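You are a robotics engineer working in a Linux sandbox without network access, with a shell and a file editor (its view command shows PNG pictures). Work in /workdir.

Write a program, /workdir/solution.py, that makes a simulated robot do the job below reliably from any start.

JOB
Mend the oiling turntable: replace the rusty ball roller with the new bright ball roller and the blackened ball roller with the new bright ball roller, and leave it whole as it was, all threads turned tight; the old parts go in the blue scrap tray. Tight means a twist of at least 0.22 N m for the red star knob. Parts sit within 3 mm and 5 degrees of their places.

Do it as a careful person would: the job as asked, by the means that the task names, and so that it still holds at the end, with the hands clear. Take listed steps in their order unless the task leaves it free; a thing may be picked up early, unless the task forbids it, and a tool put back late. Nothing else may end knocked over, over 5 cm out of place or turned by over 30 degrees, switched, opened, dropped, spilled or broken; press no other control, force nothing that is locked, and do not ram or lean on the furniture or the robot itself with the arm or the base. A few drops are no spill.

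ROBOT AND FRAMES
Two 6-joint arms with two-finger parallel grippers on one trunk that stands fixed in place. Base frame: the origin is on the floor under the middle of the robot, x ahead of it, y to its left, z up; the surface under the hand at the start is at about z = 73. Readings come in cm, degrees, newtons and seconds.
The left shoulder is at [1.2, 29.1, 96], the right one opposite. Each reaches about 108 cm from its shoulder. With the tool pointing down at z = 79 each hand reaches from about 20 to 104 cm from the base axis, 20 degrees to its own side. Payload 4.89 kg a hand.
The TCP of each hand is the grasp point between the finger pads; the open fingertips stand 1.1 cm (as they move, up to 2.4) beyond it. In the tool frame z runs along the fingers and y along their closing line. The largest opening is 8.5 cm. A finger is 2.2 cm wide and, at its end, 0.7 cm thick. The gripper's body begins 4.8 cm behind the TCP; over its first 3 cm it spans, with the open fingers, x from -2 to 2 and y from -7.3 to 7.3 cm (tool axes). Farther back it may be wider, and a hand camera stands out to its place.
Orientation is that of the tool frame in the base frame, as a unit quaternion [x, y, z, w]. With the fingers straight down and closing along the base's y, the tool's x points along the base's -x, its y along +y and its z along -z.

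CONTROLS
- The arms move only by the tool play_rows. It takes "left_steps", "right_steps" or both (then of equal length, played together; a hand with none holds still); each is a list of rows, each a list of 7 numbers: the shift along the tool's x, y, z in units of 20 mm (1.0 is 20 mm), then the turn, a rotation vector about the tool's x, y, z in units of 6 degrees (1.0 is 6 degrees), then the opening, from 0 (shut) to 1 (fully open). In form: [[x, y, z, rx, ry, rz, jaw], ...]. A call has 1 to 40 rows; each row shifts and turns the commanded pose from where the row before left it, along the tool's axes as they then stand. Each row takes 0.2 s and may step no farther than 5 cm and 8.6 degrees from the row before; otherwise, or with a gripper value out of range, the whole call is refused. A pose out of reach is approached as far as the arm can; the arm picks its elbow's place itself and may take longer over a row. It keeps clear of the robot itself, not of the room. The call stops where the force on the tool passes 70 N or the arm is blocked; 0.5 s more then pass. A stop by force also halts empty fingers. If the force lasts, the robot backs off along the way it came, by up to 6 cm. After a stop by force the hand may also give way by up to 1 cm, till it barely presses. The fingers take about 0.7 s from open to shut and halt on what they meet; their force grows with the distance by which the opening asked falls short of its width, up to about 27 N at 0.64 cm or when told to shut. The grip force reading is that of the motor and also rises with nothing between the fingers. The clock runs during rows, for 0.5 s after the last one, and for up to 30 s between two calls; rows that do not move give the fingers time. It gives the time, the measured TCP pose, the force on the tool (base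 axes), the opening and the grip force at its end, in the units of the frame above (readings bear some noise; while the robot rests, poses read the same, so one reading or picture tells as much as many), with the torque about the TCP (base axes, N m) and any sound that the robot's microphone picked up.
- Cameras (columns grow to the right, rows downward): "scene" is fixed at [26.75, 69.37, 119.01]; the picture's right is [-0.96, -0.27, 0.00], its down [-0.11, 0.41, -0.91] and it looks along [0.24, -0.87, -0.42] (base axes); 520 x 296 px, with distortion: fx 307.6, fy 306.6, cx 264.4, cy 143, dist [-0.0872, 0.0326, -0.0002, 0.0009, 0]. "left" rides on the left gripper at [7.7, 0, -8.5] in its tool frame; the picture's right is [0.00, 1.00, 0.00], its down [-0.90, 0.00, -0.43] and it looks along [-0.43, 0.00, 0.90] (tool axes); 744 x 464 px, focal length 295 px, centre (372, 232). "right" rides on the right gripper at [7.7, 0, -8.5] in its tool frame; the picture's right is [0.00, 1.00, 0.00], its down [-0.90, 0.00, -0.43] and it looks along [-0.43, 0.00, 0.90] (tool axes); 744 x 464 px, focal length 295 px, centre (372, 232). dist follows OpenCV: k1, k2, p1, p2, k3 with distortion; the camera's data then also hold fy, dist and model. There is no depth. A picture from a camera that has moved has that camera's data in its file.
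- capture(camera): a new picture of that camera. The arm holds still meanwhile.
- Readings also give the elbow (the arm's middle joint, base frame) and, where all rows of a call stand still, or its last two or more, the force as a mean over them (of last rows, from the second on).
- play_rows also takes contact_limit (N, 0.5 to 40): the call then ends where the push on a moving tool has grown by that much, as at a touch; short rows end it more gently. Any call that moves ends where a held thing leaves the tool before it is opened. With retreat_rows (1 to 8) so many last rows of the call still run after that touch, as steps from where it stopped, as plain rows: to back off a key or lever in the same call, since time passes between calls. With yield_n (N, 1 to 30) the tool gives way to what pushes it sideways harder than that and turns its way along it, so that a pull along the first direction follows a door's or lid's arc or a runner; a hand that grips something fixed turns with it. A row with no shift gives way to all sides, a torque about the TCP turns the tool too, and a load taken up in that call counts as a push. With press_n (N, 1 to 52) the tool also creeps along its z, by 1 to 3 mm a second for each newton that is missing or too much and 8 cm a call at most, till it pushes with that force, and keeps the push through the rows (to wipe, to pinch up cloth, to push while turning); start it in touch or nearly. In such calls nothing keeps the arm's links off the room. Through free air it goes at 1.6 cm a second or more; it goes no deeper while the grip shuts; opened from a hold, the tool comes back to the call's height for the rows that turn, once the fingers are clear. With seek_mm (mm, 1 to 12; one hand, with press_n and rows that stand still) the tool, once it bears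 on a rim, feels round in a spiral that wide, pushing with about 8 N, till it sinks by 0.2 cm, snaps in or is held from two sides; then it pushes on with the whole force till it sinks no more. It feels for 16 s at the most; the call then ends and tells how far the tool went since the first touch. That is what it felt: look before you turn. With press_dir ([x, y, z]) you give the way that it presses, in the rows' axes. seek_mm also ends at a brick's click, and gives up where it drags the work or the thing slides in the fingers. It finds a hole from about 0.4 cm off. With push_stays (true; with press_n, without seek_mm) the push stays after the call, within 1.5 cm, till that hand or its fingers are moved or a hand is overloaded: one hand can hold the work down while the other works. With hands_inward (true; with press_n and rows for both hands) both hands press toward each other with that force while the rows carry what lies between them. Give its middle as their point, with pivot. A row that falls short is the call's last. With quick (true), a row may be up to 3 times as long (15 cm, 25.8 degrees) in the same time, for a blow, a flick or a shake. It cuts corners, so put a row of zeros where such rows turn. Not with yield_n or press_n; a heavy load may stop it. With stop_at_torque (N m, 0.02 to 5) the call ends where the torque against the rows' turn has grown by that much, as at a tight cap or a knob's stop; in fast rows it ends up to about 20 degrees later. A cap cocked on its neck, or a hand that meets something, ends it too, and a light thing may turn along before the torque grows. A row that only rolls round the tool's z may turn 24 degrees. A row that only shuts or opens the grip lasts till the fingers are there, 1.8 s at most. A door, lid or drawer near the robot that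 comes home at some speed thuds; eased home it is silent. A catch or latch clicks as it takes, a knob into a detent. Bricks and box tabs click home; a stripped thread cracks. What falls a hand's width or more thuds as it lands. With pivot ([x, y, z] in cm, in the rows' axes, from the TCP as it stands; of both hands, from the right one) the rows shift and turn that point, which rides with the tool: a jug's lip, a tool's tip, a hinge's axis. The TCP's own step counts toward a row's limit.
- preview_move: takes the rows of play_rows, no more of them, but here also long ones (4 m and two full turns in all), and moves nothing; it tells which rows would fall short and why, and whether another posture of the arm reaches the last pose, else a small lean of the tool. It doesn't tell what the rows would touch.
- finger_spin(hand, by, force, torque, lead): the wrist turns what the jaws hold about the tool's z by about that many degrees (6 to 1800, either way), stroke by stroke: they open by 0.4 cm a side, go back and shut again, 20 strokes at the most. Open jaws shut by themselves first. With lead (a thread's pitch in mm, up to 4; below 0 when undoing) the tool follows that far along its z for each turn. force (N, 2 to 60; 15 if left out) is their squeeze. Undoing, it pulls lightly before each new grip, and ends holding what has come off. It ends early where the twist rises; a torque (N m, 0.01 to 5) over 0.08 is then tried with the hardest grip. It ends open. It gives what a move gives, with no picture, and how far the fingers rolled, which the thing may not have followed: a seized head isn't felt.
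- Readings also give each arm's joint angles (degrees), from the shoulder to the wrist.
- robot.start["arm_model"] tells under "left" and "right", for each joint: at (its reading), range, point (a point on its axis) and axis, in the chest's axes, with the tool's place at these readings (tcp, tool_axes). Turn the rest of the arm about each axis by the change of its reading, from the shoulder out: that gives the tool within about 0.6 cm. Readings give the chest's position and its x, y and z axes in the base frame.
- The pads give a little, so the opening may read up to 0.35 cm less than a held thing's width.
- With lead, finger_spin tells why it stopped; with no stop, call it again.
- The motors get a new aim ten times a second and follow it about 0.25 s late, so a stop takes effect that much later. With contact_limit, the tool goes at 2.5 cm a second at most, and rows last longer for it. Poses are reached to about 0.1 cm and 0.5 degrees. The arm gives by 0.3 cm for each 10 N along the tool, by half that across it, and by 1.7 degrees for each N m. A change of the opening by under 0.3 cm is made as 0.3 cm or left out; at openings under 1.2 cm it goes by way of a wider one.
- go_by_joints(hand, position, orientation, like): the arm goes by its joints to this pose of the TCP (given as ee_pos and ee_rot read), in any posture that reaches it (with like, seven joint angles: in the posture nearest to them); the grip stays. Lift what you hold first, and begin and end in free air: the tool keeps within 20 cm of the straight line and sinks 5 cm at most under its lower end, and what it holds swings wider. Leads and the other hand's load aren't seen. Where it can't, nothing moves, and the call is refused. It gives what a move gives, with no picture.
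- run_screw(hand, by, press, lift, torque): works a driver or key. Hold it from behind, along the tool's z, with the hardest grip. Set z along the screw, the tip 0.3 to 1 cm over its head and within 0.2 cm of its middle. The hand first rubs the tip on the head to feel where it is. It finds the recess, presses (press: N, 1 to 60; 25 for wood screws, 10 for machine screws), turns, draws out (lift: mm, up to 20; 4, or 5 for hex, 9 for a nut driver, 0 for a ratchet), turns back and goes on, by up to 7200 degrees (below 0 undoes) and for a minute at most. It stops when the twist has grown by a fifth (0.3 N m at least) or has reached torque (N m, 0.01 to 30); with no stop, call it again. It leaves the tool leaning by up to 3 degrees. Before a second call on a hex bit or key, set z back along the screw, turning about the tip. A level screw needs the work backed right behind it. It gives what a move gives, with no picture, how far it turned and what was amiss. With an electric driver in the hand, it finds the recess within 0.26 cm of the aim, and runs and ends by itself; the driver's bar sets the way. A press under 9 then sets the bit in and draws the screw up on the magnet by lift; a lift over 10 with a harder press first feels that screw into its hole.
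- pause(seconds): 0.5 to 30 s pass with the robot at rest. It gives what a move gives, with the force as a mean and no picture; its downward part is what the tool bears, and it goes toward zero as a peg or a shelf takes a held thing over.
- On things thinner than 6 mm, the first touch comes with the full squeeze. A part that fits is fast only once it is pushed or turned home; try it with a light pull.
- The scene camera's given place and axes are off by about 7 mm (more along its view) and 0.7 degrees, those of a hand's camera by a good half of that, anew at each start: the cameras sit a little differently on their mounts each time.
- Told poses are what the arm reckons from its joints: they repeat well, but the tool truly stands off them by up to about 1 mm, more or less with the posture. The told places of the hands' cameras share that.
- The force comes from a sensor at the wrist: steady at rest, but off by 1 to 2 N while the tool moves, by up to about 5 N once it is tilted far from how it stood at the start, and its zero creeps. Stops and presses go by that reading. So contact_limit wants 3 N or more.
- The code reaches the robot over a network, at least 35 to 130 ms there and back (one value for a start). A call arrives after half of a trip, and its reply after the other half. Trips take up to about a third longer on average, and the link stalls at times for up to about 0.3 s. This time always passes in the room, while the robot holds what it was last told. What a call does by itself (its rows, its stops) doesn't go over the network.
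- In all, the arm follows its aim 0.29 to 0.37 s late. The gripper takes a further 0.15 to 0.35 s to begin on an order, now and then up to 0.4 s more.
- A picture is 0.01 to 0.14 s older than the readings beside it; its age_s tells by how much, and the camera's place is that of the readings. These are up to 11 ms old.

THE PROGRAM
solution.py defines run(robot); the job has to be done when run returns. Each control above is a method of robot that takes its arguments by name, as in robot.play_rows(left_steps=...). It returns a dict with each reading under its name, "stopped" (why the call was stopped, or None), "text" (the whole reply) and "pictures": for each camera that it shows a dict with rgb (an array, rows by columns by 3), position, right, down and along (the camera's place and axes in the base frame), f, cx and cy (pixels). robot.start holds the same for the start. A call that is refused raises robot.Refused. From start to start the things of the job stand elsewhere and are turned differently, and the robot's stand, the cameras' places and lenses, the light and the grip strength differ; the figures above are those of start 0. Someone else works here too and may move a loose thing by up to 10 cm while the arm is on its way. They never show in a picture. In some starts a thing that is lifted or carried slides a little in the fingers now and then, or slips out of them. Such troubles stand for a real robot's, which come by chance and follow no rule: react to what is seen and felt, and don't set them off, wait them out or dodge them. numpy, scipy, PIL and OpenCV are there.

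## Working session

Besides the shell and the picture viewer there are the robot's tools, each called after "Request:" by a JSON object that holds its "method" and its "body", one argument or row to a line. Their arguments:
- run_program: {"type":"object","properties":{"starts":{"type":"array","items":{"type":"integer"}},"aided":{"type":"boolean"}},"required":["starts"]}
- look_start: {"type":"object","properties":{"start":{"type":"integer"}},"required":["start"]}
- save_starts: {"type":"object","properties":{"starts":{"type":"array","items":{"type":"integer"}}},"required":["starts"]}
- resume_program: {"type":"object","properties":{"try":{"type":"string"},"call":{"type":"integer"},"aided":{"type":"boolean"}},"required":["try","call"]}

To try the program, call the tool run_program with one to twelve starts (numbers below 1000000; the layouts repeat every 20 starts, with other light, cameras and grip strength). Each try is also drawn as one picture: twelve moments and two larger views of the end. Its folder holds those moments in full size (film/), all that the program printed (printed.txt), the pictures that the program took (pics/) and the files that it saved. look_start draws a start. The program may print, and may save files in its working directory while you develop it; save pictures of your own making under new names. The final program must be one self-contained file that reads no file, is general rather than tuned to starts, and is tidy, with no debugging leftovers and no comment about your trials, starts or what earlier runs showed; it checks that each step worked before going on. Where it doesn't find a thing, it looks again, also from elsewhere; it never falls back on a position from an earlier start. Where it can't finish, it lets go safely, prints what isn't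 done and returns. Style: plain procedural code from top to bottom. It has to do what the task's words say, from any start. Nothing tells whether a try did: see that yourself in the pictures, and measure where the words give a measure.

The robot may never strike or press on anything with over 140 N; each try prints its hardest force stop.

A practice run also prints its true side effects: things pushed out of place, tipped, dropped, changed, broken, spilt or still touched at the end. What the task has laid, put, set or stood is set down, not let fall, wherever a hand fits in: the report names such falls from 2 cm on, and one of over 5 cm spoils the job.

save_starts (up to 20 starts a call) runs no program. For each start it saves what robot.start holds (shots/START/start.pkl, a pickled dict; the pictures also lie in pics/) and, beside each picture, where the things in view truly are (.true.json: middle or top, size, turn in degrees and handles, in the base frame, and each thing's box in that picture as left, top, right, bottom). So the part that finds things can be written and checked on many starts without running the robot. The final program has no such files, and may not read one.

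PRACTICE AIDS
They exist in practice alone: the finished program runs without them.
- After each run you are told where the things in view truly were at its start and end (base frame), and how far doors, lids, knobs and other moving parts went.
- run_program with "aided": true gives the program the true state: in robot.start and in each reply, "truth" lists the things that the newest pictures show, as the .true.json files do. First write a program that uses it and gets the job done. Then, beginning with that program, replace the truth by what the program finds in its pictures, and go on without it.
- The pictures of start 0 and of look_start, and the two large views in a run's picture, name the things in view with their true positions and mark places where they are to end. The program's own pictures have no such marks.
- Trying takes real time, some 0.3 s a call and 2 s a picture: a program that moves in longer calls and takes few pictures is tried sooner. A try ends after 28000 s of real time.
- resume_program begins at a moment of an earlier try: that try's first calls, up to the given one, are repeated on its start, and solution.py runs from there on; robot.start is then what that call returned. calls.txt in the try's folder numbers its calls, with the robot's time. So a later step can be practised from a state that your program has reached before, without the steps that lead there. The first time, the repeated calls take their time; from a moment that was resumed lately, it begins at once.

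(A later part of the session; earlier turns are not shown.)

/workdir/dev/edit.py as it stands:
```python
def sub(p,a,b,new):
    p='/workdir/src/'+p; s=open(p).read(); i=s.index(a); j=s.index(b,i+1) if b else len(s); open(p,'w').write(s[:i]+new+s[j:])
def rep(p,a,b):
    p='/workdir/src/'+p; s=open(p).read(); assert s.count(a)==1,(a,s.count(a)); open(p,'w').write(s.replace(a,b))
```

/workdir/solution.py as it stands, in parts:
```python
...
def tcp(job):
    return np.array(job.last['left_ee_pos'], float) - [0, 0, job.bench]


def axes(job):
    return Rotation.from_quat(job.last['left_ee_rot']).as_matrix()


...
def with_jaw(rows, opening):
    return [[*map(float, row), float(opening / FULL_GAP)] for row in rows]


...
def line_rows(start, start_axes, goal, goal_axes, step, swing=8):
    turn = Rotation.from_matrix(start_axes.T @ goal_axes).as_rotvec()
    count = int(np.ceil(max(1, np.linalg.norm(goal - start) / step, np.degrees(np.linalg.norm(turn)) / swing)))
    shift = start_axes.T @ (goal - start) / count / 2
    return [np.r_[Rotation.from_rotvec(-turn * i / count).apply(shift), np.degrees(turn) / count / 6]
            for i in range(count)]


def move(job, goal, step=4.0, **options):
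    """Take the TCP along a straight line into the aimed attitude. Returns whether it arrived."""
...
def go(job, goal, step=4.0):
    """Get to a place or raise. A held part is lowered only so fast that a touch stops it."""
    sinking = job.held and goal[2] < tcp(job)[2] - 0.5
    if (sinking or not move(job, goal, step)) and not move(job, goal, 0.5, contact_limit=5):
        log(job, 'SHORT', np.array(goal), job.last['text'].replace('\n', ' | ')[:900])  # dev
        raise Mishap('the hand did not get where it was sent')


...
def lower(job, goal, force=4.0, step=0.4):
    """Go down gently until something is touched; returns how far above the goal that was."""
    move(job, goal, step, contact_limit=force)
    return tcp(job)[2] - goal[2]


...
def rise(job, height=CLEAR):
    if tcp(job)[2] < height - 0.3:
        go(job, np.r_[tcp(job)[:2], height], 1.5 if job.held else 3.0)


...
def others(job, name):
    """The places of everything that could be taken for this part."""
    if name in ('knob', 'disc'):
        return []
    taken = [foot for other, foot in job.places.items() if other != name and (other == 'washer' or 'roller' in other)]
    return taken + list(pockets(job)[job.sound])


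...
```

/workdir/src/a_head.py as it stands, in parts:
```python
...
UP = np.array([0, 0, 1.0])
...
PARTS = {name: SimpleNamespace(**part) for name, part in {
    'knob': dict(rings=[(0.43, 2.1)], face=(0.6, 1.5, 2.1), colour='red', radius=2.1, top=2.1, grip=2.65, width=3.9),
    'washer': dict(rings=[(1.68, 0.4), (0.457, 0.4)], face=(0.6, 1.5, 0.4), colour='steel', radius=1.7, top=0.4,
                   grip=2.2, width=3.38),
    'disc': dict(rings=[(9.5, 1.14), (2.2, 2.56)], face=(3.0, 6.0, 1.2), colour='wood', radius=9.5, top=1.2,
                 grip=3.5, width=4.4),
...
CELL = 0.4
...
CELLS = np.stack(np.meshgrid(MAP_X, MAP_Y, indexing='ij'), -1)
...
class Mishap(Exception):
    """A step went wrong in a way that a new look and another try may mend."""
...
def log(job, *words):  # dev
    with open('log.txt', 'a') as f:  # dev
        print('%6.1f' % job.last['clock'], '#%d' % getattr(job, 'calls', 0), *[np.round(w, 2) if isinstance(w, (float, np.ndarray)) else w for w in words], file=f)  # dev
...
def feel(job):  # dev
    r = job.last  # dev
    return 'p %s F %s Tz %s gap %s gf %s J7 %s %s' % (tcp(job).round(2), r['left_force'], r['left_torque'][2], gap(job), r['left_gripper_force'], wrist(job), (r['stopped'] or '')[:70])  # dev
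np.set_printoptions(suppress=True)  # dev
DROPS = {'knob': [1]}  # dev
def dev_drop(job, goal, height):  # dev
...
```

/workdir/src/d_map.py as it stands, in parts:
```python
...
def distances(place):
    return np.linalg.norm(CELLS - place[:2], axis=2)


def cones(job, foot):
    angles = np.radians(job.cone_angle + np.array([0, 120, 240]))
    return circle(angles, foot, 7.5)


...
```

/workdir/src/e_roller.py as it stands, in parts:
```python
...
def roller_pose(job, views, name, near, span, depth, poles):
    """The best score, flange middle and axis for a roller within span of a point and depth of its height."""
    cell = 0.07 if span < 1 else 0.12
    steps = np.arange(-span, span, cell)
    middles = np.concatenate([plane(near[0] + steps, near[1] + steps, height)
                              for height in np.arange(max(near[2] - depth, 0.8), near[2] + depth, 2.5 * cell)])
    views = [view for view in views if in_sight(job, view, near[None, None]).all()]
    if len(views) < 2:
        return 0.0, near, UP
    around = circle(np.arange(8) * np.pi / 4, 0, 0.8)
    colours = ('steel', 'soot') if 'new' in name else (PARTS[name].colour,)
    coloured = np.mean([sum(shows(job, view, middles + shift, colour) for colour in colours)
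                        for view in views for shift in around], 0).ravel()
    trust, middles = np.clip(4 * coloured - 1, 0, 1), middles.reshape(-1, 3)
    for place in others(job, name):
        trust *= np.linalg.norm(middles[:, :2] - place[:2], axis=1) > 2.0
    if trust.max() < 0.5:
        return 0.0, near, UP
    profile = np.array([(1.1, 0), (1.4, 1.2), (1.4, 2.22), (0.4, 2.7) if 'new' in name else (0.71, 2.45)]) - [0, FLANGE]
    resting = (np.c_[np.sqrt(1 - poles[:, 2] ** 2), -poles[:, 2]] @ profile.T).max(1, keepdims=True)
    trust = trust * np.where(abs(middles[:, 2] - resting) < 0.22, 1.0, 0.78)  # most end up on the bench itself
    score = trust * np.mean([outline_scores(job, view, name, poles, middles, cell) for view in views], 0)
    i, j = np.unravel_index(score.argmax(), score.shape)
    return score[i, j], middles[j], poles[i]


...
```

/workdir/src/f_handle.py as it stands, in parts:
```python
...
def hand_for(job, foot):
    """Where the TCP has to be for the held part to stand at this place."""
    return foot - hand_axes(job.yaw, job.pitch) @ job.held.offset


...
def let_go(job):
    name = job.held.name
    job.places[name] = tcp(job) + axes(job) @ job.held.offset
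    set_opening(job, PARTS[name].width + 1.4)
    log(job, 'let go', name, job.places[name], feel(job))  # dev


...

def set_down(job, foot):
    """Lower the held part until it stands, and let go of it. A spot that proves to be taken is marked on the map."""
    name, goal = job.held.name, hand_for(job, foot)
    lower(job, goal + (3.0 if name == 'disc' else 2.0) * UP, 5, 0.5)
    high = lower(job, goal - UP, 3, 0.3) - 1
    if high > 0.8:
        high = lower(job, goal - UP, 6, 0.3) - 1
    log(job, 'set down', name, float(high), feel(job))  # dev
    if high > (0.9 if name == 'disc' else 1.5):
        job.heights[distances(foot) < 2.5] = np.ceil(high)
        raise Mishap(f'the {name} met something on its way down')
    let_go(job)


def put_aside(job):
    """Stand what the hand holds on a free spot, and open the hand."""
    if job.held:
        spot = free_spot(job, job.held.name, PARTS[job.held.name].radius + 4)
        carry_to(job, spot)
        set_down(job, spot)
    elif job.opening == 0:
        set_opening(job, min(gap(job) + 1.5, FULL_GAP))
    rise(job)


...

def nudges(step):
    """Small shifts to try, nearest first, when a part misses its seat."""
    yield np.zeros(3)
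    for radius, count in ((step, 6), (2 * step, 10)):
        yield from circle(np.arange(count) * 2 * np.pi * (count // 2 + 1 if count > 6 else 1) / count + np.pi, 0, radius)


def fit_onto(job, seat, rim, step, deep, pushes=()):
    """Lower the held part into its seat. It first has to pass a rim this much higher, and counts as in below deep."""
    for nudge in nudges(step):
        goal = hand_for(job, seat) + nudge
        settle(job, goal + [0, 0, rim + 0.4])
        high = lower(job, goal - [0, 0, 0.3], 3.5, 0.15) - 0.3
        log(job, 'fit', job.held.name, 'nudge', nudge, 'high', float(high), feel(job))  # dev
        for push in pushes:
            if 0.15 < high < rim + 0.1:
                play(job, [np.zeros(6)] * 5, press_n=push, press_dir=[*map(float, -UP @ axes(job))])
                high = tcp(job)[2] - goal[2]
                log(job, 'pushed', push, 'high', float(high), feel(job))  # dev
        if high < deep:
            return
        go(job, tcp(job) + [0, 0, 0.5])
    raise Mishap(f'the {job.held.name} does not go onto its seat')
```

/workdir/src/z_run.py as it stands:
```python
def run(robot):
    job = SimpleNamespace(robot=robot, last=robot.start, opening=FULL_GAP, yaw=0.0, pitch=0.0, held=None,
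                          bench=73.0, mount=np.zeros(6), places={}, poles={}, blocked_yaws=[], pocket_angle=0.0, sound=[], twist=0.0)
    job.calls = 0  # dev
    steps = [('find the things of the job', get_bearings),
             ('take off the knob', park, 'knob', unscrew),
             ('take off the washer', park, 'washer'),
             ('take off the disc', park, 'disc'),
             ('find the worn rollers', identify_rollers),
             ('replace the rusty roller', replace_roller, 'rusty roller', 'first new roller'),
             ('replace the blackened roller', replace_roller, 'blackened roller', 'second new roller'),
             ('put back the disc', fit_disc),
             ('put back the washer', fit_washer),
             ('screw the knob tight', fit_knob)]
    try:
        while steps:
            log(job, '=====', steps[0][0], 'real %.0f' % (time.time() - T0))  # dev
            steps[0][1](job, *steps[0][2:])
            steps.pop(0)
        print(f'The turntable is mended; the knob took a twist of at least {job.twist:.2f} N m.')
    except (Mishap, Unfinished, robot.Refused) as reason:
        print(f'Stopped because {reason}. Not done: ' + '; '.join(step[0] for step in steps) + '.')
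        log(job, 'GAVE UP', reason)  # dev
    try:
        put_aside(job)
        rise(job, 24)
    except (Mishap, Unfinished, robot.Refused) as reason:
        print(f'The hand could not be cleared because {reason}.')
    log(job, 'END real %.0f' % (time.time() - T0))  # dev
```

```bash
cd /workdir; cat dev/edit.py; cat dev/build.sh; python3 - <<'E'
exec(open('/workdir/dev/edit.py').read())
sub('f_handle.py','def set_down(job, foot):','def put_aside(job):','''def set_down(job, foot):
    """Lower the held part until it stands, and let go of it. A spot that proves to be taken is marked on the map.

    The disc, whose rim may catch on a neighbour in a tight gap, is first tried a little to each side.
    """
    name = job.held.name
    shifts, slow_below, stands_below = (nudges(0.35), 3.0, 0.9) if name == 'disc' else ([np.zeros(3)], 2.0, 1.5)
    for shift in shifts:
        goal = hand_for(job, foot) + shift
        if shift.any():
            go(job, np.r_[goal[:2], tcp(job)[2]])
        lower(job, goal + slow_below * UP, 5, 0.5)
        high = lower(job, goal - UP, 3, 0.3) - 1
        if high > 0.8:
            high = lower(job, goal - UP, 6, 0.3) - 1
        log(job, 'set down', name, shift, float(high), feel(job))  # dev
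        if high < stands_below:
            return let_go(job)
        go(job, tcp(job) + 0.6 * UP)
    job.heights[distances(foot) < 2.5] = np.ceil(high)
    raise Mishap(f'the {name} met something on its way down')


''')
# nudges moves up, before its first use
s=open('/workdir/src/f_handle.py').read()
i=s.index('def nudges(step):'); j=s.index('def fit_onto(')
block=s[i:j]; s=s[:i]+s[j:]
s=s.replace('def set_down(job, foot):',block.replace('when a part misses its seat','when a part does not go down')+'def set_down(job, foot):')
open('/workdir/src/f_handle.py','w').write(s)
rep('e_roller.py','''    for place in others(job, name):
        trust *=''','''    trust *= map_value(job.heights, middles) < 4
    for place in others(job, name):
        trust *=''')
rep('d_map.py','''def cones(job, foot):''','''def map_value(values, points):
    return ndimage.map_coordinates(values, ((points[:, :2] - CELLS[0, 0]) / CELL).T, order=0, mode='nearest')


def cones(job, foot):''')
sub('a_head.py',"DROPS = {","@@END@@","") if False else None
s=open('/workdir/src/a_head.py').read()
s=s[:s.index("DROPS = {")]+'''DROPS = {'rusty roller': [1], 'first new roller': [1], 'blackened roller': [0], 'second new roller': [1]}  # dev
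def dev_drop(job, goal, height):  # dev
    name = job.held.name  # dev
    if hasattr(job.held, 'dropped') or not DROPS.get(name) or not job.held.upright: return  # dev
    job.held.dropped = True  # dev
    if not DROPS[name].pop(0): return  # dev
    if not hasattr(job, 'rng'): job.rng = np.random.default_rng(int(abs(job.mount[0]) * 1e6))  # dev
    u = job.rng.random(6)  # dev
    if u[1] < 0.6: go(job, np.r_[tcp(job)[:2], tcp(job)[2] + (0.35 + 0.65 * u[0]) * (height - tcp(job)[2])], 1.5)  # dev
    else: rise(job, height); go(job, np.r_[tcp(job)[:2] + u[0] * (goal[:2] - tcp(job)[:2]), tcp(job)[2]], 2.0)  # dev
    tilted = Rotation.from_rotvec(np.radians(8 + 17 * u[2]) * np.sign(u[3] - 0.5) * axes(job)[:, 1]).as_matrix() @ axes(job)  # dev
    rows = line_rows(tcp(job), axes(job), tcp(job), tilted, 1.5) + [np.zeros(6)]  # dev
    log(job, 'DROPPING', name, u[:4], feel(job))  # dev
    job.last = job.robot.play_rows(left_steps=with_jaw(rows, 0) + with_jaw([np.zeros(6)] * 3, PARTS[name].width + 0.6)); job.calls += 1  # dev
    move(job, tcp(job) + [0, 0, 1])  # dev
'''
open('/workdir/src/a_head.py','w').write(s)
sub('z_run.py','''    try:
        put_aside(job)''',"    log(job, 'END",'''    try:
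        clear_hand(job)
    except (Mishap, robot.Refused) as reason:
        print(f'The hand could not be cleared because {reason}.')
''')
s=open('/workdir/src/g_steps.py').read()
s=s.rstrip('\n')+'''


def clear_hand(job):
    """Leave the hand empty and well above the bench. What finds no free spot is lowered until it rests."""
    try:
        put_aside(job)
    except (Mishap, Unfinished):
        if job.held:
            lower(job, np.r_[tcp(job)[:2], 1.0], 3, 0.3)
            let_go(job)
    rise(job, 24)
'''
open('/workdir/src/g_steps.py','w').write(s)
E
bash dev/build.sh; tail -22 solution.py
```

```text
def sub(p,a,b,new):
    p='/workdir/src/'+p; s=open(p).read(); i=s.index(a); j=s.index(b,i+1) if b else len(s); open(p,'w').write(s[:i]+new+s[j:])
def rep(p,a,b):
    p='/workdir/src/'+p; s=open(p).read(); assert s.count(a)==1,(a,s.count(a)); open(p,'w').write(s.replace(a,b))
#!/bin/bash
# build.sh [final]
cd /workdir/src
if [ "$1" = final ]; then cat [a-z]_*.py | grep -v '# dev$' | python3 -c "
import sys,re
s=sys.stdin.read(); s=re.sub(r'\n{4,}','\n\n\n',s); sys.stdout.write(s)" > ../solution.py; else cat [a-z]_*.py > ../solution.py; fi
cd ..; python3 -c "import solution" && wc -l solution.py; python3 -m pyflakes solution.py 2>/dev/null
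exit 0
1463 solution.py
             ('take off the washer', park, 'washer'),
             ('take off the disc', park, 'disc'),
             ('find the worn rollers', identify_rollers),
             ('replace the rusty roller', replace_roller, 'rusty roller', 'first new roller'),
             ('replace the blackened roller', replace_roller, 'blackened roller', 'second new roller'),
             ('put back the disc', fit_disc),
             ('put back the washer', fit_washer),
             ('screw the knob tight', fit_knob)]
    try:
        while steps:
            log(job, '=====', steps[0][0], 'real %.0f' % (time.time() - T0))  # dev
            steps[0][1](job, *steps[0][2:])
            steps.pop(0)
        print(f'The turntable is mended; the knob took a twist of at least {job.twist:.2f} N m.')
    except (Mishap, Unfinished, robot.Refused) as reason:
        print(f'Stopped because {reason}. Not done: ' + '; '.join(step[0] for step in steps) + '.')
        log(job, 'GAVE UP', reason)  # dev
    try:
        clear_hand(job)
    except (Mishap, robot.Refused) as reason:
        print(f'The hand could not be cleared because {reason}.')
    log(job, 'END real %.0f' % (time.time() - T0))  # dev
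```

Request:
{"method": "run_program", "body": {
  "starts": [114,60,61,62,63,65,66,67,68,69],
  "aided": true
}}

```text
start 114: the program ran to its end; ended at 913 s after 620 calls; force stops 0; side effects: none; picture: runs/030_start114/film.png
truly, at the start (base frame, cm): turntable base middle [43.3, -5.2, 77.6], turned -88.0 degrees; bright ball roller middle [26.7, -27.8, 75.0], turned -78.0 degrees; bright ball roller middle [36.1, -24.6, 74.4], turned -70.0 degrees; turntable disc middle [43.3, -5.2, 80.8], turned -88.0 degrees; wide washer middle [43.3, -5.2, 81.1], turned -88.0 degrees; red star knob middle [43.3, -5.2, 82.4], turned -88.0 degrees; turn scrap top [36.1, 18.9, 73.4], turned -73.0 degrees; turntable leaflet middle [66.0, -4.0, 86.3], turned -89.0 degrees; yellow duster middle [52.0, -46.4, 75.8], its own corners [[49.4, -43.5, 73.9], [52.6, -54.3, 73.7], [51.2, -43.5, 78.1], [53.3, -37.4, 76.5]], 18% lying open; finishing box leaflet middle [74.4, -54.5, 86.3], turned -90.0 degrees; blue scrap tray middle [36.1, 18.9, 74.5], turned -73.0 degrees; wax brush middle [33.5, -39.5, 78.3], turned -90.0 degrees; folded green t-shirt middle [66.9, 48.6, 75.9], turned -89.0 degrees; folded green t-shirt middle [68.6, 49.1, 73.9], turned -91.0 degrees; red stain bottle middle [33.5, -46.7, 77.0], turned -90.0 degrees; finishing box middle [51.0, -55.5, 75.0], turned -90.0 degrees
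truly, at the end (base frame, cm): turntable base middle [43.3, -5.2, 77.6], turned -88.0 degrees; bright ball roller middle [26.9, -16.9, 74.6], turned -76.0 degrees; bright ball roller middle [41.5, -11.7, 75.9], turned -88.0 degrees; bright ball roller middle [36.6, -5.5, 75.9], turned 138.0 degrees; bright ball roller middle [48.7, -1.0, 75.9], turned -88.0 degrees; bright ball roller middle [41.0, 1.2, 75.9], turned -88.0 degrees; turntable disc middle [49.9, 24.6, 76.5], turned -78.0 degrees; brass bush middle [50.0, 24.6, 75.6], turned -85.0 degrees; wide washer middle [29.6, -16.4, 73.2], turned -138.0 degrees; red star knob middle [45.2, -22.8, 74.0], turned -70.0 degrees; rusty ball roller middle [35.9, 20.3, 74.8], turned -17.0 degrees; blackened ball roller middle [37.2, 15.1, 74.8], turned -159.0 degrees; turn scrap top [36.1, 18.9, 73.4], turned -73.0 degrees; turntable leaflet middle [67.0, -4.2, 86.3], turned -87.0 degrees; pale drawer middle [28.5, -5.0, 77.4], turned -83.0 degrees; spare roller holder middle [27.3, -30.6, 73.9], turned -78.0 degrees
Trying again: the washer left the fingers.
Trying again: the rusty roller left the fingers.
Trying again: the first new roller left the fingers.
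Trying again: the first new roller left the fingers.
Trying again: the second new roller left the fingers.
Trying again: a finger met something beside the second new roller.
Trying again: a finger met something beside the second new roller.
Trying again: a finger met something beside the second new roller.
Trying again: a finger met something beside the second new roller.
Trying again: a finger met something beside the second new roller.
Trying again: a finger met something beside the second new roller.
Trying again: a finger met something beside the second new roller.
Trying again: a finger met something beside the second new roller.
Trying again: a finger met something beside the second new roller.
Trying again: a finger met something beside the second new roller.
Trying again: a finger met something beside the second new roller.
Stopped because the second new roller could not be brought to its place. Not done: replace the blackened roller; put back the disc; put back the washer; screw the knob tight.
The hand could not be cleared because the hand did not get where it was sent.

start 60: the program ran to its end; ended at 586 s after 416 calls; force stops 1, the hardest at 70 N; side effects: pressed on front wall with the arm or base; picture: runs/030_start60/film.png
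truly, at the start (base frame, cm): turntable base middle [53.8, -9.4, 77.6], turned -92.0 degrees; bright ball roller middle [35.0, -33.1, 74.4], turned -126.0 degrees; bright ball roller middle [41.5, -23.1, 74.4], turned 75.0 degrees; turntable disc middle [53.8, -9.4, 80.8], turned -92.0 degrees; brass bush middle [53.8, -9.4, 78.3], turned -92.0 degrees; wide washer middle [53.8, -9.4, 81.1], turned -92.0 degrees; red star knob middle [53.8, -9.4, 82.4], turned -92.0 degrees; turn scrap top [38.9, 15.9, 73.4], turned -61.0 degrees; yellow duster middle [57.0, -46.4, 75.8], its own corners [[54.4, -43.5, 73.9], [57.6, -54.3, 73.7], [56.2, -43.4, 78.1], [58.3, -37.4, 76.5]], 18% lying open; finishing box leaflet middle [79.4, -54.5, 86.3], turned -90.0 degrees; turntable leaflet middle [80.6, -9.2, 86.3], turned -94.0 degrees; wax brush middle [38.5, -39.5, 78.3], turned -90.0 degrees; finishing box middle [56.0, -55.5, 75.0], turned -90.0 degrees; red stain bottle middle [38.5, -46.7, 77.0], turned -90.0 degrees; blue scrap tray middle [38.9, 15.9, 74.5], turned -61.0 degrees; spare roller holder middle [34.9, -21.0, 73.9], turned -93.0 degrees
truly, at the end (base frame, cm): turntable base middle [53.8, -9.3, 77.6], turned -93.0 degrees; bright ball roller middle [73.8, 25.2, 74.4], turned -93.0 degrees; bright ball roller middle [51.4, -15.7, 75.9], turned -92.0 degrees; bright ball roller middle [41.5, -23.1, 74.4], turned 75.0 degrees; bright ball roller middle [59.5, -5.6, 75.9], turned -93.0 degrees; bright ball roller middle [52.0, -2.8, 75.9], turned -93.0 degrees; turntable disc middle [58.4, 13.6, 76.5], turned -92.0 degrees; brass bush middle [58.4, 13.6, 75.6], turned -93.0 degrees; wide washer middle [41.2, 2.1, 73.2], turned 122.0 degrees; red star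 knob middle [53.6, -26.9, 74.0], turned -73.0 degrees; rusty ball roller middle [38.3, 16.7, 74.8], turned -158.0 degrees; blackened ball roller middle [59.1, -13.6, 75.9], turned -93.0 degrees; turn scrap top [38.9, 15.9, 73.4], turned -61.0 degrees; folded green t-shirt middle [71.8, 48.6, 75.9], turned -89.0 degrees; folded green t-shirt middle [73.5, 49.1, 73.9], turned -91.0 degrees; turntable leaflet middle [80.6, -9.2, 86.3], turned -94.0 degrees
Trying again: the rusty roller left the fingers.
Trying again: the first new roller left the fingers.
Trying again: the hand did not get where it was sent.
Trying again: the hand did not get where it was sent.
Trying again: the hand did not get where it was sent.
Trying again: the hand did not get where it was sent.
Trying again: the hand did not get where it was sent.
Trying again: the hand did not get where it was sent.
Trying again: the hand did not get where it was sent.
Trying again: the hand did not get where it was sent.
Trying again: the hand did not get where it was sent.
Trying again: the hand did not get where it was sent.
Stopped because the first new roller could not be brought to its place. Not done: replace the rusty roller; replace the blackened roller; put back the disc; put back the washer; screw the knob tight.
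The hand could not be cleared because the hand did not get where it was sent.

start 61: the program ran to its end; ended at 1120 s after 721 calls; force stops 0; side effects: none; picture: runs/030_start61/film.png
truly, at the start (base frame, cm): turntable base middle [49.1, -18.5, 77.6], turned -80.0 degrees; bright ball roller middle [28.0, -27.6, 75.0], turned -87.0 degrees; bright ball roller middle [34.4, -38.7, 74.4], turned -47.0 degrees; turntable disc middle [49.1, -18.5, 80.8], turned -80.0 degrees; brass bush middle [49.1, -18.5, 78.3], turned -80.0 degrees; wide washer middle [49.1, -18.5, 81.1], turned -80.0 degrees; red star knob middle [49.1, -18.5, 82.4], turned -80.0 degrees; turn scrap top [32.0, 12.2, 73.4], turned -66.0 degrees; turntable leaflet middle [72.7, -11.4, 86.3], turned -90.0 degrees; yellow duster middle [52.0, -51.4, 75.8], its own corners [[49.4, -48.5, 73.9], [52.6, -59.3, 73.7], [51.2, -48.4, 78.1], [53.3, -42.4, 76.5]], 18% lying open; finishing box leaflet middle [74.4, -59.5, 86.3], turned -90.0 degrees; wax brush middle [33.5, -44.5, 78.3], turned -90.0 degrees; red stain bottle middle [33.5, -51.7, 77.0], turned -90.0 degrees; finishing box middle [51.0, -60.5, 75.0], turned -90.0 degrees; pale drawer middle [28.5, -10.0, 77.4], turned -83.0 degrees; cork block middle [33.5, -58.9, 76.5], turned -90.0 degrees
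truly, at the end (base frame, cm): turntable base middle [49.2, -18.4, 77.6], turned -80.0 degrees; turntable disc middle [49.2, -18.4, 80.8], turned -81.0 degrees; wide washer middle [49.2, -18.4, 81.1], turned -53.0 degrees; red star knob middle [49.2, -18.4, 82.4], turned 30.0 degrees; rusty ball roller middle [30.7, 14.9, 74.8], turned -149.0 degrees; blackened ball roller middle [32.9, 10.3, 74.8], turned -150.0 degrees; turn scrap top [32.0, 12.2, 73.4], turned -66.0 degrees; turntable leaflet middle [72.7, -11.4, 86.3], turned -90.0 degrees; pale drawer middle [28.5, -10.0, 77.4], turned -83.0 degrees; spare roller holder middle [28.2, -30.4, 73.9], turned -87.0 degrees; blue scrap tray middle [32.0, 12.2, 74.5], turned -66.0 degrees; wax brush middle [33.5, -44.5, 78.3], turned -90.0 degrees; yellow duster middle [52.0, -51.4, 75.8], its own corners [[49.4, -48.5, 73.9], [52.6, -59.3, 73.7], [51.2, -48.4, 78.1], [53.3, -42.4, 76.5]], 18% lying open
Trying again: the rusty roller left the fingers.
Trying again: the first new roller left the fingers.
Trying again: a finger met something beside the first new roller.
Trying again: the second new roller left the fingers.
The turntable is mended; the knob took a twist of at least 0.30 N m.

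start 62: the program ran to its end; ended at 931 s after 607 calls; force stops 0; side effects: none; picture: runs/030_start62/film.png
truly, at the start (base frame, cm): turntable base middle [52.3, -13.8, 77.6], turned -82.0 degrees; bright ball roller middle [32.5, -18.2, 75.0], turned -98.0 degrees; bright ball roller middle [51.2, -20.5, 75.9], turned -82.0 degrees; bright ball roller middle [31.7, -23.7, 75.0], turned -98.0 degrees; turntable disc middle [52.3, -13.8, 80.8], turned -82.0 degrees; brass bush middle [52.3, -13.8, 78.3], turned -82.0 degrees; wide washer middle [52.3, -13.8, 81.1], turned -82.0 degrees; red star knob middle [52.3, -13.8, 82.4], turned -82.0 degrees; turn scrap top [41.4, 16.0, 73.4], turned -73.0 degrees; yellow duster middle [57.0, -41.4, 75.8], its own corners [[54.4, -38.5, 73.9], [57.6, -49.3, 73.7], [56.2, -38.4, 78.1], [58.3, -32.4, 76.5]], 18% lying open; finishing box middle [56.0, -50.5, 75.0], turned -90.0 degrees; cork block middle [38.5, -48.9, 76.5], turned -90.0 degrees; red stain bottle middle [38.5, -41.7, 77.0], turned -90.0 degrees; wax brush middle [38.5, -34.5, 78.3], turned -90.0 degrees; yellow oil bottle middle [38.5, -56.1, 77.8], turned -90.0 degrees; finishing box leaflet middle [79.4, -49.5, 86.3], turned -90.0 degrees
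truly, at the end (base frame, cm): turntable base middle [52.3, -13.8, 77.6], turned -82.0 degrees; bright ball roller middle [51.2, -20.5, 75.9], turned -82.0 degrees; turntable disc middle [52.4, -13.8, 80.8], turned -82.0 degrees; brass bush middle [52.4, -13.7, 78.3], turned -82.0 degrees; wide washer middle [52.3, -13.7, 81.1], turned -125.0 degrees; red star knob middle [52.3, -13.8, 82.4], turned 43.0 degrees; rusty ball roller middle [41.1, 16.9, 74.8], turned -161.0 degrees; blackened ball roller middle [42.5, 12.4, 74.8], turned -152.0 degrees; turn scrap top [41.4, 16.0, 73.4], turned -73.0 degrees; turntable leaflet middle [76.7, -0.1, 86.3], turned -92.0 degrees; pale drawer middle [33.5, 0.0, 77.4], turned -83.0 degrees; spare roller holder middle [32.1, -21.0, 73.9], turned -99.0 degrees; blue scrap tray middle [41.4, 16.0, 74.5], turned -73.0 degrees; wax brush middle [38.5, -34.5, 78.3], turned -90.0 degrees; yellow duster middle [57.0, -41.4, 75.8], its own corners [[54.4, -38.5, 73.9], [57.6, -49.3, 73.7], [56.2, -38.4, 78.1], [58.3, -32.4, 76.5]], 18% lying open; red stain bottle middle [38.5, -41.7, 77.0], turned -90.0 degrees
Trying again: the rusty roller left the fingers.
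Trying again: the first new roller left the fingers.
Trying again: the second new roller left the fingers.
Trying again: the second new roller left the fingers.
The turntable is mended; the knob took a twist of at least 0.30 N m.

start 63: the program ran to its end; ended at 614 s after 465 calls; force stops 0; side effects: none; picture: runs/030_start63/film.png
truly, at the start (base frame, cm): turntable base middle [55.7, -9.1, 77.6], turned -85.0 degrees; bright ball roller middle [32.0, -35.9, 74.4], turned 171.0 degrees; bright ball roller middle [54.3, -15.7, 75.9], turned -85.0 degrees; bright ball roller middle [38.9, -32.2, 75.0], turned -83.0 degrees; turntable disc middle [55.7, -9.1, 80.8], turned -85.0 degrees; brass bush middle [55.7, -9.1, 78.3], turned -85.0 degrees; wide washer middle [55.7, -9.1, 81.1], turned -85.0 degrees; red star knob middle [55.7, -9.1, 82.4], turned -85.0 degrees; turn scrap top [34.7, 7.4, 73.4], turned -71.0 degrees; blue scrap tray middle [34.7, 7.4, 74.5], turned -71.0 degrees; spare roller holder middle [38.5, -29.4, 73.9], turned -83.0 degrees; wax brush middle [38.5, -44.5, 78.3], turned -90.0 degrees; pale drawer middle [33.5, -10.0, 77.4], turned -83.0 degrees; turntable leaflet middle [78.7, -13.0, 86.3], turned -93.0 degrees; yellow duster middle [57.0, -51.4, 75.8], its own corners [[54.4, -48.5, 73.9], [57.6, -59.3, 73.7], [56.2, -48.5, 78.1], [58.3, -42.4, 76.5]], 18% lying open; red stain bottle middle [38.5, -51.7, 77.0], turned -90.0 degrees
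truly, at the end (base frame, cm): turntable base middle [55.7, -9.1, 77.6], turned -85.0 degrees; bright ball roller middle [32.0, -35.9, 74.4], turned 171.0 degrees; bright ball roller middle [54.2, -15.7, 75.9], turned -85.0 degrees; bright ball roller middle [60.9, -31.3, 74.4], turned -1.0 degrees; bright ball roller middle [60.8, -4.6, 75.9], turned -85.0 degrees; bright ball roller middle [53.0, -2.8, 75.9], turned -85.0 degrees; turntable disc middle [52.5, 12.8, 76.5], turned -84.0 degrees; brass bush middle [52.5, 12.8, 75.6], turned -85.0 degrees; wide washer middle [40.8, -16.8, 73.2], turned -57.0 degrees; red star knob middle [49.6, -24.7, 74.0], turned -20.0 degrees; rusty ball roller middle [34.5, 8.5, 74.8], turned -141.0 degrees; blackened ball roller middle [61.6, -12.6, 75.9], turned -85.0 degrees; turn scrap top [34.7, 7.4, 73.4], turned -71.0 degrees; wax brush middle [38.5, -44.5, 78.3], turned -90.0 degrees; spare roller holder middle [38.5, -29.5, 73.9], turned -83.0 degrees; black stain bottle middle [31.0, -48.1, 77.0], turned -90.0 degrees
Trying again: the rusty roller left the fingers.
Trying again: the first new roller left the fingers.
Trying again: a finger met something beside the first new roller.
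Trying again: a finger met something beside the first new roller.
Trying again: a finger met something beside the first new roller.
Trying again: a finger met something beside the first new roller.
Trying again: a finger met something beside the first new roller.
Trying again: a finger met something beside the first new roller.
Trying again: a finger met something beside the first new roller.
Trying again: a finger met something beside the first new roller.
Trying again: a finger met something beside the first new roller.
Trying again: a finger met something beside the first new roller.
Trying again: a finger met something beside the first new roller.
Stopped because the first new roller could not be brought to its place. Not done: replace the rusty roller; replace the blackened roller; put back the disc; put back the washer; screw the knob tight.

start 65: the program ran to its end; ended at 1071 s after 710 calls; force stops 0; side effects: none; picture: runs/030_start65/film.png
truly, at the start (base frame, cm): turntable base middle [50.8, -12.0, 77.6], turned -86.0 degrees; bright ball roller middle [34.4, -19.0, 74.4], turned -9.0 degrees; bright ball roller middle [34.8, -11.0, 74.4], turned -142.0 degrees; turntable disc middle [50.8, -12.0, 80.8], turned -86.0 degrees; brass bush middle [50.8, -12.0, 78.3], turned -86.0 degrees; wide washer middle [50.8, -12.0, 81.1], turned -86.0 degrees; red star knob middle [50.8, -12.0, 82.4], turned -86.0 degrees; turn scrap top [34.8, 26.9, 73.4], turned -65.0 degrees; yellow duster middle [52.0, -36.4, 75.8], its own corners [[49.4, -33.5, 73.9], [52.6, -44.3, 73.7], [51.2, -33.4, 78.1], [53.3, -27.4, 76.5]], 18% lying open; wax brush middle [33.5, -29.5, 78.3], turned -90.0 degrees; red stain bottle middle [33.5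, -36.7, 77.0], turned -90.0 degrees; finishing box middle [51.0, -45.5, 75.0], turned -90.0 degrees; finishing box leaflet middle [74.4, -44.5, 86.3], turned -90.0 degrees; cork block middle [33.5, -43.9, 76.5], turned -90.0 degrees; turntable leaflet middle [74.2, 2.4, 86.3], turned -93.0 degrees; yellow oil bottle middle [33.5, -51.1, 77.8], turned -90.0 degrees
truly, at the end (base frame, cm): turntable base middle [50.9, -12.0, 77.6], turned -86.0 degrees; turntable disc middle [51.0, -12.0, 80.8], turned -86.0 degrees; wide washer middle [51.0, -12.0, 81.1], turned -79.0 degrees; red star knob middle [50.9, -12.0, 82.4], turned 2.0 degrees; rusty ball roller middle [33.8, 29.1, 74.8], turned -141.0 degrees; blackened ball roller middle [35.7, 25.0, 74.8], turned -156.0 degrees; turn scrap top [34.8, 26.9, 73.4], turned -65.0 degrees; turntable leaflet middle [74.2, 2.4, 86.3], turned -93.0 degrees; pale drawer middle [28.5, 5.0, 77.4], turned -83.0 degrees; wax brush middle [33.5, -29.5, 78.3], turned -90.0 degrees; yellow duster middle [52.0, -36.4, 75.8], its own corners [[49.4, -33.5, 73.9], [52.6, -44.3, 73.7], [51.2, -33.4, 78.1], [53.3, -27.4, 76.5]], 18% lying open; spare roller holder middle [27.8, -19.3, 73.9], turned -83.0 degrees; red stain bottle middle [33.5, -36.7, 77.0], turned -90.0 degrees; black stain bottle middle [26.0, -33.1, 77.0], turned -90.0 degrees; blue scrap tray middle [34.8, 26.9, 74.5], turned -65.0 degrees
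Trying again: the rusty roller left the fingers.
Trying again: a finger met something beside the rusty roller.
Trying again: a finger met something beside the rusty roller.
Trying again: a finger met something beside the rusty roller.
Trying again: a finger met something beside the rusty roller.
Trying again: the first new roller left the fingers.
Trying again: the second new roller left the fingers.
The turntable is mended; the knob took a twist of at least 0.30 N m.

start 66: the program ran to its end; ended at 870 s after 557 calls; force stops 0; side effects: none; picture: runs/030_start66/film.png
truly, at the start (base frame, cm): turntable base middle [46.8, -24.3, 77.6], turned -96.0 degrees; bright ball roller middle [30.6, -26.1, 75.0], turned -98.0 degrees; bright ball roller middle [29.9, -31.6, 75.0], turned -98.0 degrees; turntable disc middle [46.8, -24.3, 80.8], turned -96.0 degrees; brass bush middle [46.8, -24.3, 78.3], turned -96.0 degrees; wide washer middle [46.8, -24.3, 81.1], turned -96.0 degrees; red star knob middle [46.8, -24.3, 82.4], turned -96.0 degrees; turn scrap top [33.0, 11.0, 73.4], turned -76.0 degrees; wax brush middle [33.5, -44.5, 78.3], turned -90.0 degrees; yellow duster middle [52.0, -51.4, 75.8], its own corners [[49.4, -48.5, 73.9], [52.6, -59.3, 73.7], [51.2, -48.4, 78.1], [53.3, -42.4, 76.5]], 18% lying open; red stain bottle middle [33.5, -51.7, 77.0], turned -90.0 degrees; turntable leaflet middle [74.2, -13.5, 86.3], turned -95.0 degrees; cork block middle [33.5, -58.9, 76.5], turned -90.0 degrees; yellow oil bottle middle [33.5, -66.1, 77.8], turned -90.0 degrees; finishing box middle [51.0, -60.5, 75.0], turned -90.0 degrees; black stain bottle middle [26.0, -48.1, 77.0], turned -90.0 degrees
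truly, at the end (base frame, cm): turntable base middle [46.9, -24.3, 77.6], turned -96.0 degrees; turntable disc middle [46.9, -24.3, 80.8], turned -96.0 degrees; wide washer middle [46.9, -24.4, 81.1], turned -108.0 degrees; red star knob middle [46.9, -24.3, 82.4], turned 27.0 degrees; rusty ball roller middle [32.7, 11.9, 74.8], turned -26.0 degrees; blackened ball roller middle [33.9, 7.4, 74.8], turned -176.0 degrees; turn scrap top [33.0, 11.0, 73.4], turned -76.0 degrees; turntable leaflet middle [74.2, -13.5, 86.3], turned -95.0 degrees; pale drawer middle [28.5, -10.0, 77.4], turned -83.0 degrees; spare roller holder middle [30.3, -29.0, 73.9], turned -97.0 degrees; wax brush middle [33.5, -44.5, 78.3], turned -90.0 degrees; yellow duster middle [52.0, -51.4, 75.8], its own corners [[49.4, -48.5, 73.9], [52.6, -59.3, 73.7], [51.2, -48.4, 78.1], [53.3, -42.4, 76.5]], 18% lying open; blue scrap tray middle [33.0, 11.0, 74.5], turned -76.0 degrees; red stain bottle middle [33.5, -51.7, 77.0], turned -90.0 degrees; black stain bottle middle [26.0, -48.1, 77.0], turned -90.0 degrees
Trying again: the rusty roller left the fingers.
Trying again: the first new roller left the fingers.
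Trying again: a finger met something beside the first new roller.
Trying again: the second new roller left the fingers.
The turntable is mended; the knob took a twist of at least 0.30 N m.

start 67: the program ran to its end; ended at 585 s after 394 calls; force stops 0; side effects: fin black tipped; fin black was pushed out of place; picture: runs/030_start67/film.png
truly, at the start (base frame, cm): turntable base middle [49.2, -10.7, 77.6], turned -77.0 degrees; bright ball roller middle [27.5, -25.2, 74.4], turned -88.0 degrees; bright ball roller middle [45.7, -4.9, 75.9], turned -77.0 degrees; turntable disc middle [49.2, -10.7, 80.8], turned -77.0 degrees; brass bush middle [49.2, -10.7, 78.3], turned -77.0 degrees; wide washer middle [49.2, -10.7, 81.1], turned -77.0 degrees; red star knob middle [49.2, -10.7, 82.4], turned -77.0 degrees; turn scrap top [29.1, 18.6, 73.4], turned -115.0 degrees; finishing box leaflet middle [74.4, -49.5, 86.3], turned -90.0 degrees; turntable leaflet middle [72.5, -4.5, 86.3], turned -90.0 degrees; yellow duster middle [52.0, -41.4, 75.8], its own corners [[49.4, -38.5, 73.9], [52.6, -49.3, 73.7], [51.2, -38.5, 78.1], [53.3, -32.4, 76.5]], 18% lying open; finishing box middle [51.0, -50.5, 75.0], turned -90.0 degrees; blue scrap tray middle [29.1, 18.6, 74.5], turned -115.0 degrees; wax brush middle [33.5, -34.5, 78.3], turned -90.0 degrees; red stain bottle middle [33.5, -41.7, 77.0], turned -90.0 degrees; pale drawer middle [28.5, 0.0, 77.4], turned -83.0 degrees
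truly, at the end (base frame, cm): turntable base middle [49.2, -10.7, 77.6], turned -77.0 degrees; bright ball roller middle [29.6, -15.1, 75.0], turned -83.0 degrees; bright ball roller middle [48.5, -17.5, 75.9], turned -77.0 degrees; bright ball roller middle [28.2, -35.3, 74.4], turned -131.0 degrees; bright ball roller middle [53.6, -5.6, 75.9], turned -77.0 degrees; bright ball roller middle [45.7, -4.9, 75.9], turned -77.0 degrees; turntable disc middle [47.6, 11.1, 76.5], turned -77.0 degrees; brass bush middle [47.6, 11.1, 75.6], turned -77.0 degrees; wide washer middle [36.8, -0.4, 73.2], turned 132.0 degrees; red star knob middle [39.6, -24.3, 74.0], turned -115.0 degrees; rusty ball roller middle [30.0, 20.5, 74.8], turned -19.0 degrees; blackened ball roller middle [55.4, -13.4, 75.9], turned -77.0 degrees; turn scrap top [29.1, 18.6, 73.4], turned -115.0 degrees; black stain bottle middle [60.3, -19.6, 74.5], turned -7.0 degrees; yellow duster middle [52.0, -41.4, 75.8], its own corners [[49.4, -38.5, 73.9], [52.6, -49.3, 73.7], [51.2, -38.5, 78.1], [53.3, -32.4, 76.5]], 18% lying open; turntable leaflet middle [72.5, -4.5, 86.3], turned -90.0 degrees
Trying again: the rusty roller left the fingers.
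Trying again: the first new roller left the fingers.
Trying again: a finger met something beside the first new roller.
Trying again: a finger met something beside the first new roller.
Trying again: the first new roller left the fingers.
Trying again: the first new roller met something on its way down.
Trying again: the hand did not get where it was sent.
Trying again: the hand did not get where it was sent.
Trying again: the hand did not get where it was sent.
Trying again: the hand did not get where it was sent.
Trying again: the hand did not get where it was sent.
Trying again: the hand did not get where it was sent.
Stopped because the first new roller could not be brought to its place. Not done: replace the rusty roller; replace the blackened roller; put back the disc; put back the washer; screw the knob tight.
The hand could not be cleared because the hand did not get where it was sent.

start 68: the program ran to its end; ended at 858 s after 572 calls; force stops 0; side effects: none; picture: runs/030_start68/film.png
truly, at the start (base frame, cm): turntable base middle [48.9, 1.3, 77.6], turned -102.0 degrees; bright ball roller middle [31.5, -13.8, 75.0], turned -86.0 degrees; bright ball roller middle [31.9, -19.4, 75.0], turned -86.0 degrees; turntable disc middle [48.9, 1.3, 80.8], turned -102.0 degrees; wide washer middle [48.9, 1.3, 81.1], turned -102.0 degrees; red star knob middle [48.9, 1.3, 82.4], turned -102.0 degrees; turn scrap top [37.1, 22.9, 73.4], turned -114.0 degrees; turntable leaflet middle [74.5, 5.6, 86.3], turned -86.0 degrees; yellow duster middle [52.0, -36.4, 75.8], its own corners [[49.4, -33.5, 73.9], [52.6, -44.3, 73.7], [51.2, -33.5, 78.1], [53.3, -27.4, 76.5]], 18% lying open; folded green t-shirt middle [66.9, 58.6, 75.9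], turned -89.0 degrees; wax brush middle [33.5, -29.5, 78.3], turned -90.0 degrees; folded green t-shirt middle [68.6, 59.1, 73.9], turned -91.0 degrees; finishing box leaflet middle [74.4, -44.5, 86.3], turned -90.0 degrees; spare roller holder middle [31.7, -16.6, 73.9], turned -86.0 degrees; blue scrap tray middle [37.1, 22.9, 74.5], turned -114.0 degrees; red stain bottle middle [33.5, -36.7, 77.0], turned -90.0 degrees
truly, at the end (base frame, cm): turntable base middle [49.0, 1.4, 77.6], turned -103.0 degrees; turntable disc middle [49.1, 1.4, 80.8], turned -103.0 degrees; wide washer middle [49.1, 1.4, 81.1], turned -85.0 degrees; red star knob middle [49.0, 1.4, 82.4], turned -66.0 degrees; rusty ball roller middle [38.6, 25.9, 74.8], turned -31.0 degrees; blackened ball roller middle [36.3, 21.0, 74.8], turned -31.0 degrees; turn scrap top [37.1, 22.9, 73.4], turned -114.0 degrees; turntable leaflet middle [75.3, 6.2, 86.3], turned -88.0 degrees; pale drawer middle [28.5, 5.0, 77.4], turned -83.0 degrees; blue scrap tray middle [37.1, 22.9, 74.5], turned -114.0 degrees; spare roller holder middle [31.6, -16.5, 73.9], turned -86.0 degrees
Trying again: the rusty roller left the fingers.
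Trying again: the first new roller left the fingers.
Trying again: the second new roller left the fingers.
Trying again: a part is not where it was last seen.
The turntable is mended; the knob took a twist of at least 0.30 N m.

start 69: the program ran to its end; ended at 754 s after 538 calls; force stops 0; side effects: none; picture: runs/030_start69/film.png
truly, at the start (base frame, cm): turntable base middle [53.6, -10.5, 77.6], turned -84.0 degrees; bright ball roller middle [37.2, -27.3, 75.0], turned -77.0 degrees; bright ball roller middle [52.2, -17.2, 75.9], turned -84.0 degrees; bright ball roller middle [31.6, -30.4, 74.4], turned -45.0 degrees; turntable disc middle [53.6, -10.5, 80.8], turned -84.0 degrees; brass bush middle [53.6, -10.5, 78.3], turned -84.0 degrees; wide washer middle [53.6, -10.5, 81.1], turned -84.0 degrees; red star knob middle [53.6, -10.5, 82.4], turned -84.0 degrees; turn scrap top [40.7, 18.3, 73.4], turned -100.0 degrees; blue scrap tray middle [40.7, 18.3, 74.5], turned -100.0 degrees; wax brush middle [38.5, -39.5, 78.3], turned -90.0 degrees; spare roller holder middle [37.8, -30.0, 73.9], turned -77.0 degrees; yellow duster middle [57.0, -46.4, 75.8], its own corners [[54.4, -43.5, 73.9], [57.6, -54.3, 73.7], [56.2, -43.5, 78.1], [58.3, -37.4, 76.5]], 18% lying open; red stain bottle middle [38.5, -46.7, 77.0], turned -90.0 degrees; pale drawer middle [33.5, -5.0, 77.4], turned -83.0 degrees; black stain bottle middle [31.0, -43.1, 77.0], turned -90.0 degrees
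truly, at the end (base frame, cm): turntable base middle [53.6, -10.6, 77.6], turned -84.0 degrees; bright ball roller middle [48.8, -21.0, 74.4], turned -1.0 degrees; bright ball roller middle [52.2, -17.2, 75.9], turned -84.0 degrees; bright ball roller middle [46.9, -11.2, 75.9], turned -57.0 degrees; bright ball roller middle [58.7, -6.0, 75.9], turned -84.0 degrees; bright ball roller middle [50.9, -4.3, 75.9], turned -84.0 degrees; turntable disc middle [58.7, 21.2, 76.5], turned -79.0 degrees; brass bush middle [58.8, 21.2, 75.6], turned -81.0 degrees; wide washer middle [41.5, 2.3, 73.2], turned -93.0 degrees; red star knob middle [53.4, -28.0, 74.0], turned -76.0 degrees; rusty ball roller middle [41.1, 20.4, 74.8], turned -53.0 degrees; blackened ball roller middle [40.3, 16.0, 74.8], turned -15.0 degrees; turn scrap top [40.7, 18.3, 73.4], turned -100.0 degrees; wax brush middle [38.5, -39.5, 78.3], turned -90.0 degrees; spare roller holder middle [37.7, -30.0, 73.9], turned -77.0 degrees; black stain bottle middle [31.0, -43.1, 77.0], turned -90.0 degrees
Trying again: the rusty roller left the fingers.
Trying again: the first new roller left the fingers.
Trying again: the second new roller left the fingers.
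Trying again: a finger met something beside the second new roller.
Trying again: a finger met something beside the second new roller.
Trying again: a finger met something beside the second new roller.
Trying again: the hand did not get where it was sent.
Trying again: a finger met something beside the second new roller.
Trying again: the hand did not get where it was sent.
Trying again: the hand did not get where it was sent.
Trying again: the hand did not get where it was sent.
Trying again: the hand did not get where it was sent.
Trying again: the hand did not get where it was sent.
Trying again: a finger met something beside the second new roller.
Stopped because the second new roller could not be brought to its place. Not done: replace the blackened roller; put back the disc; put back the washer; screw the knob tight.
```

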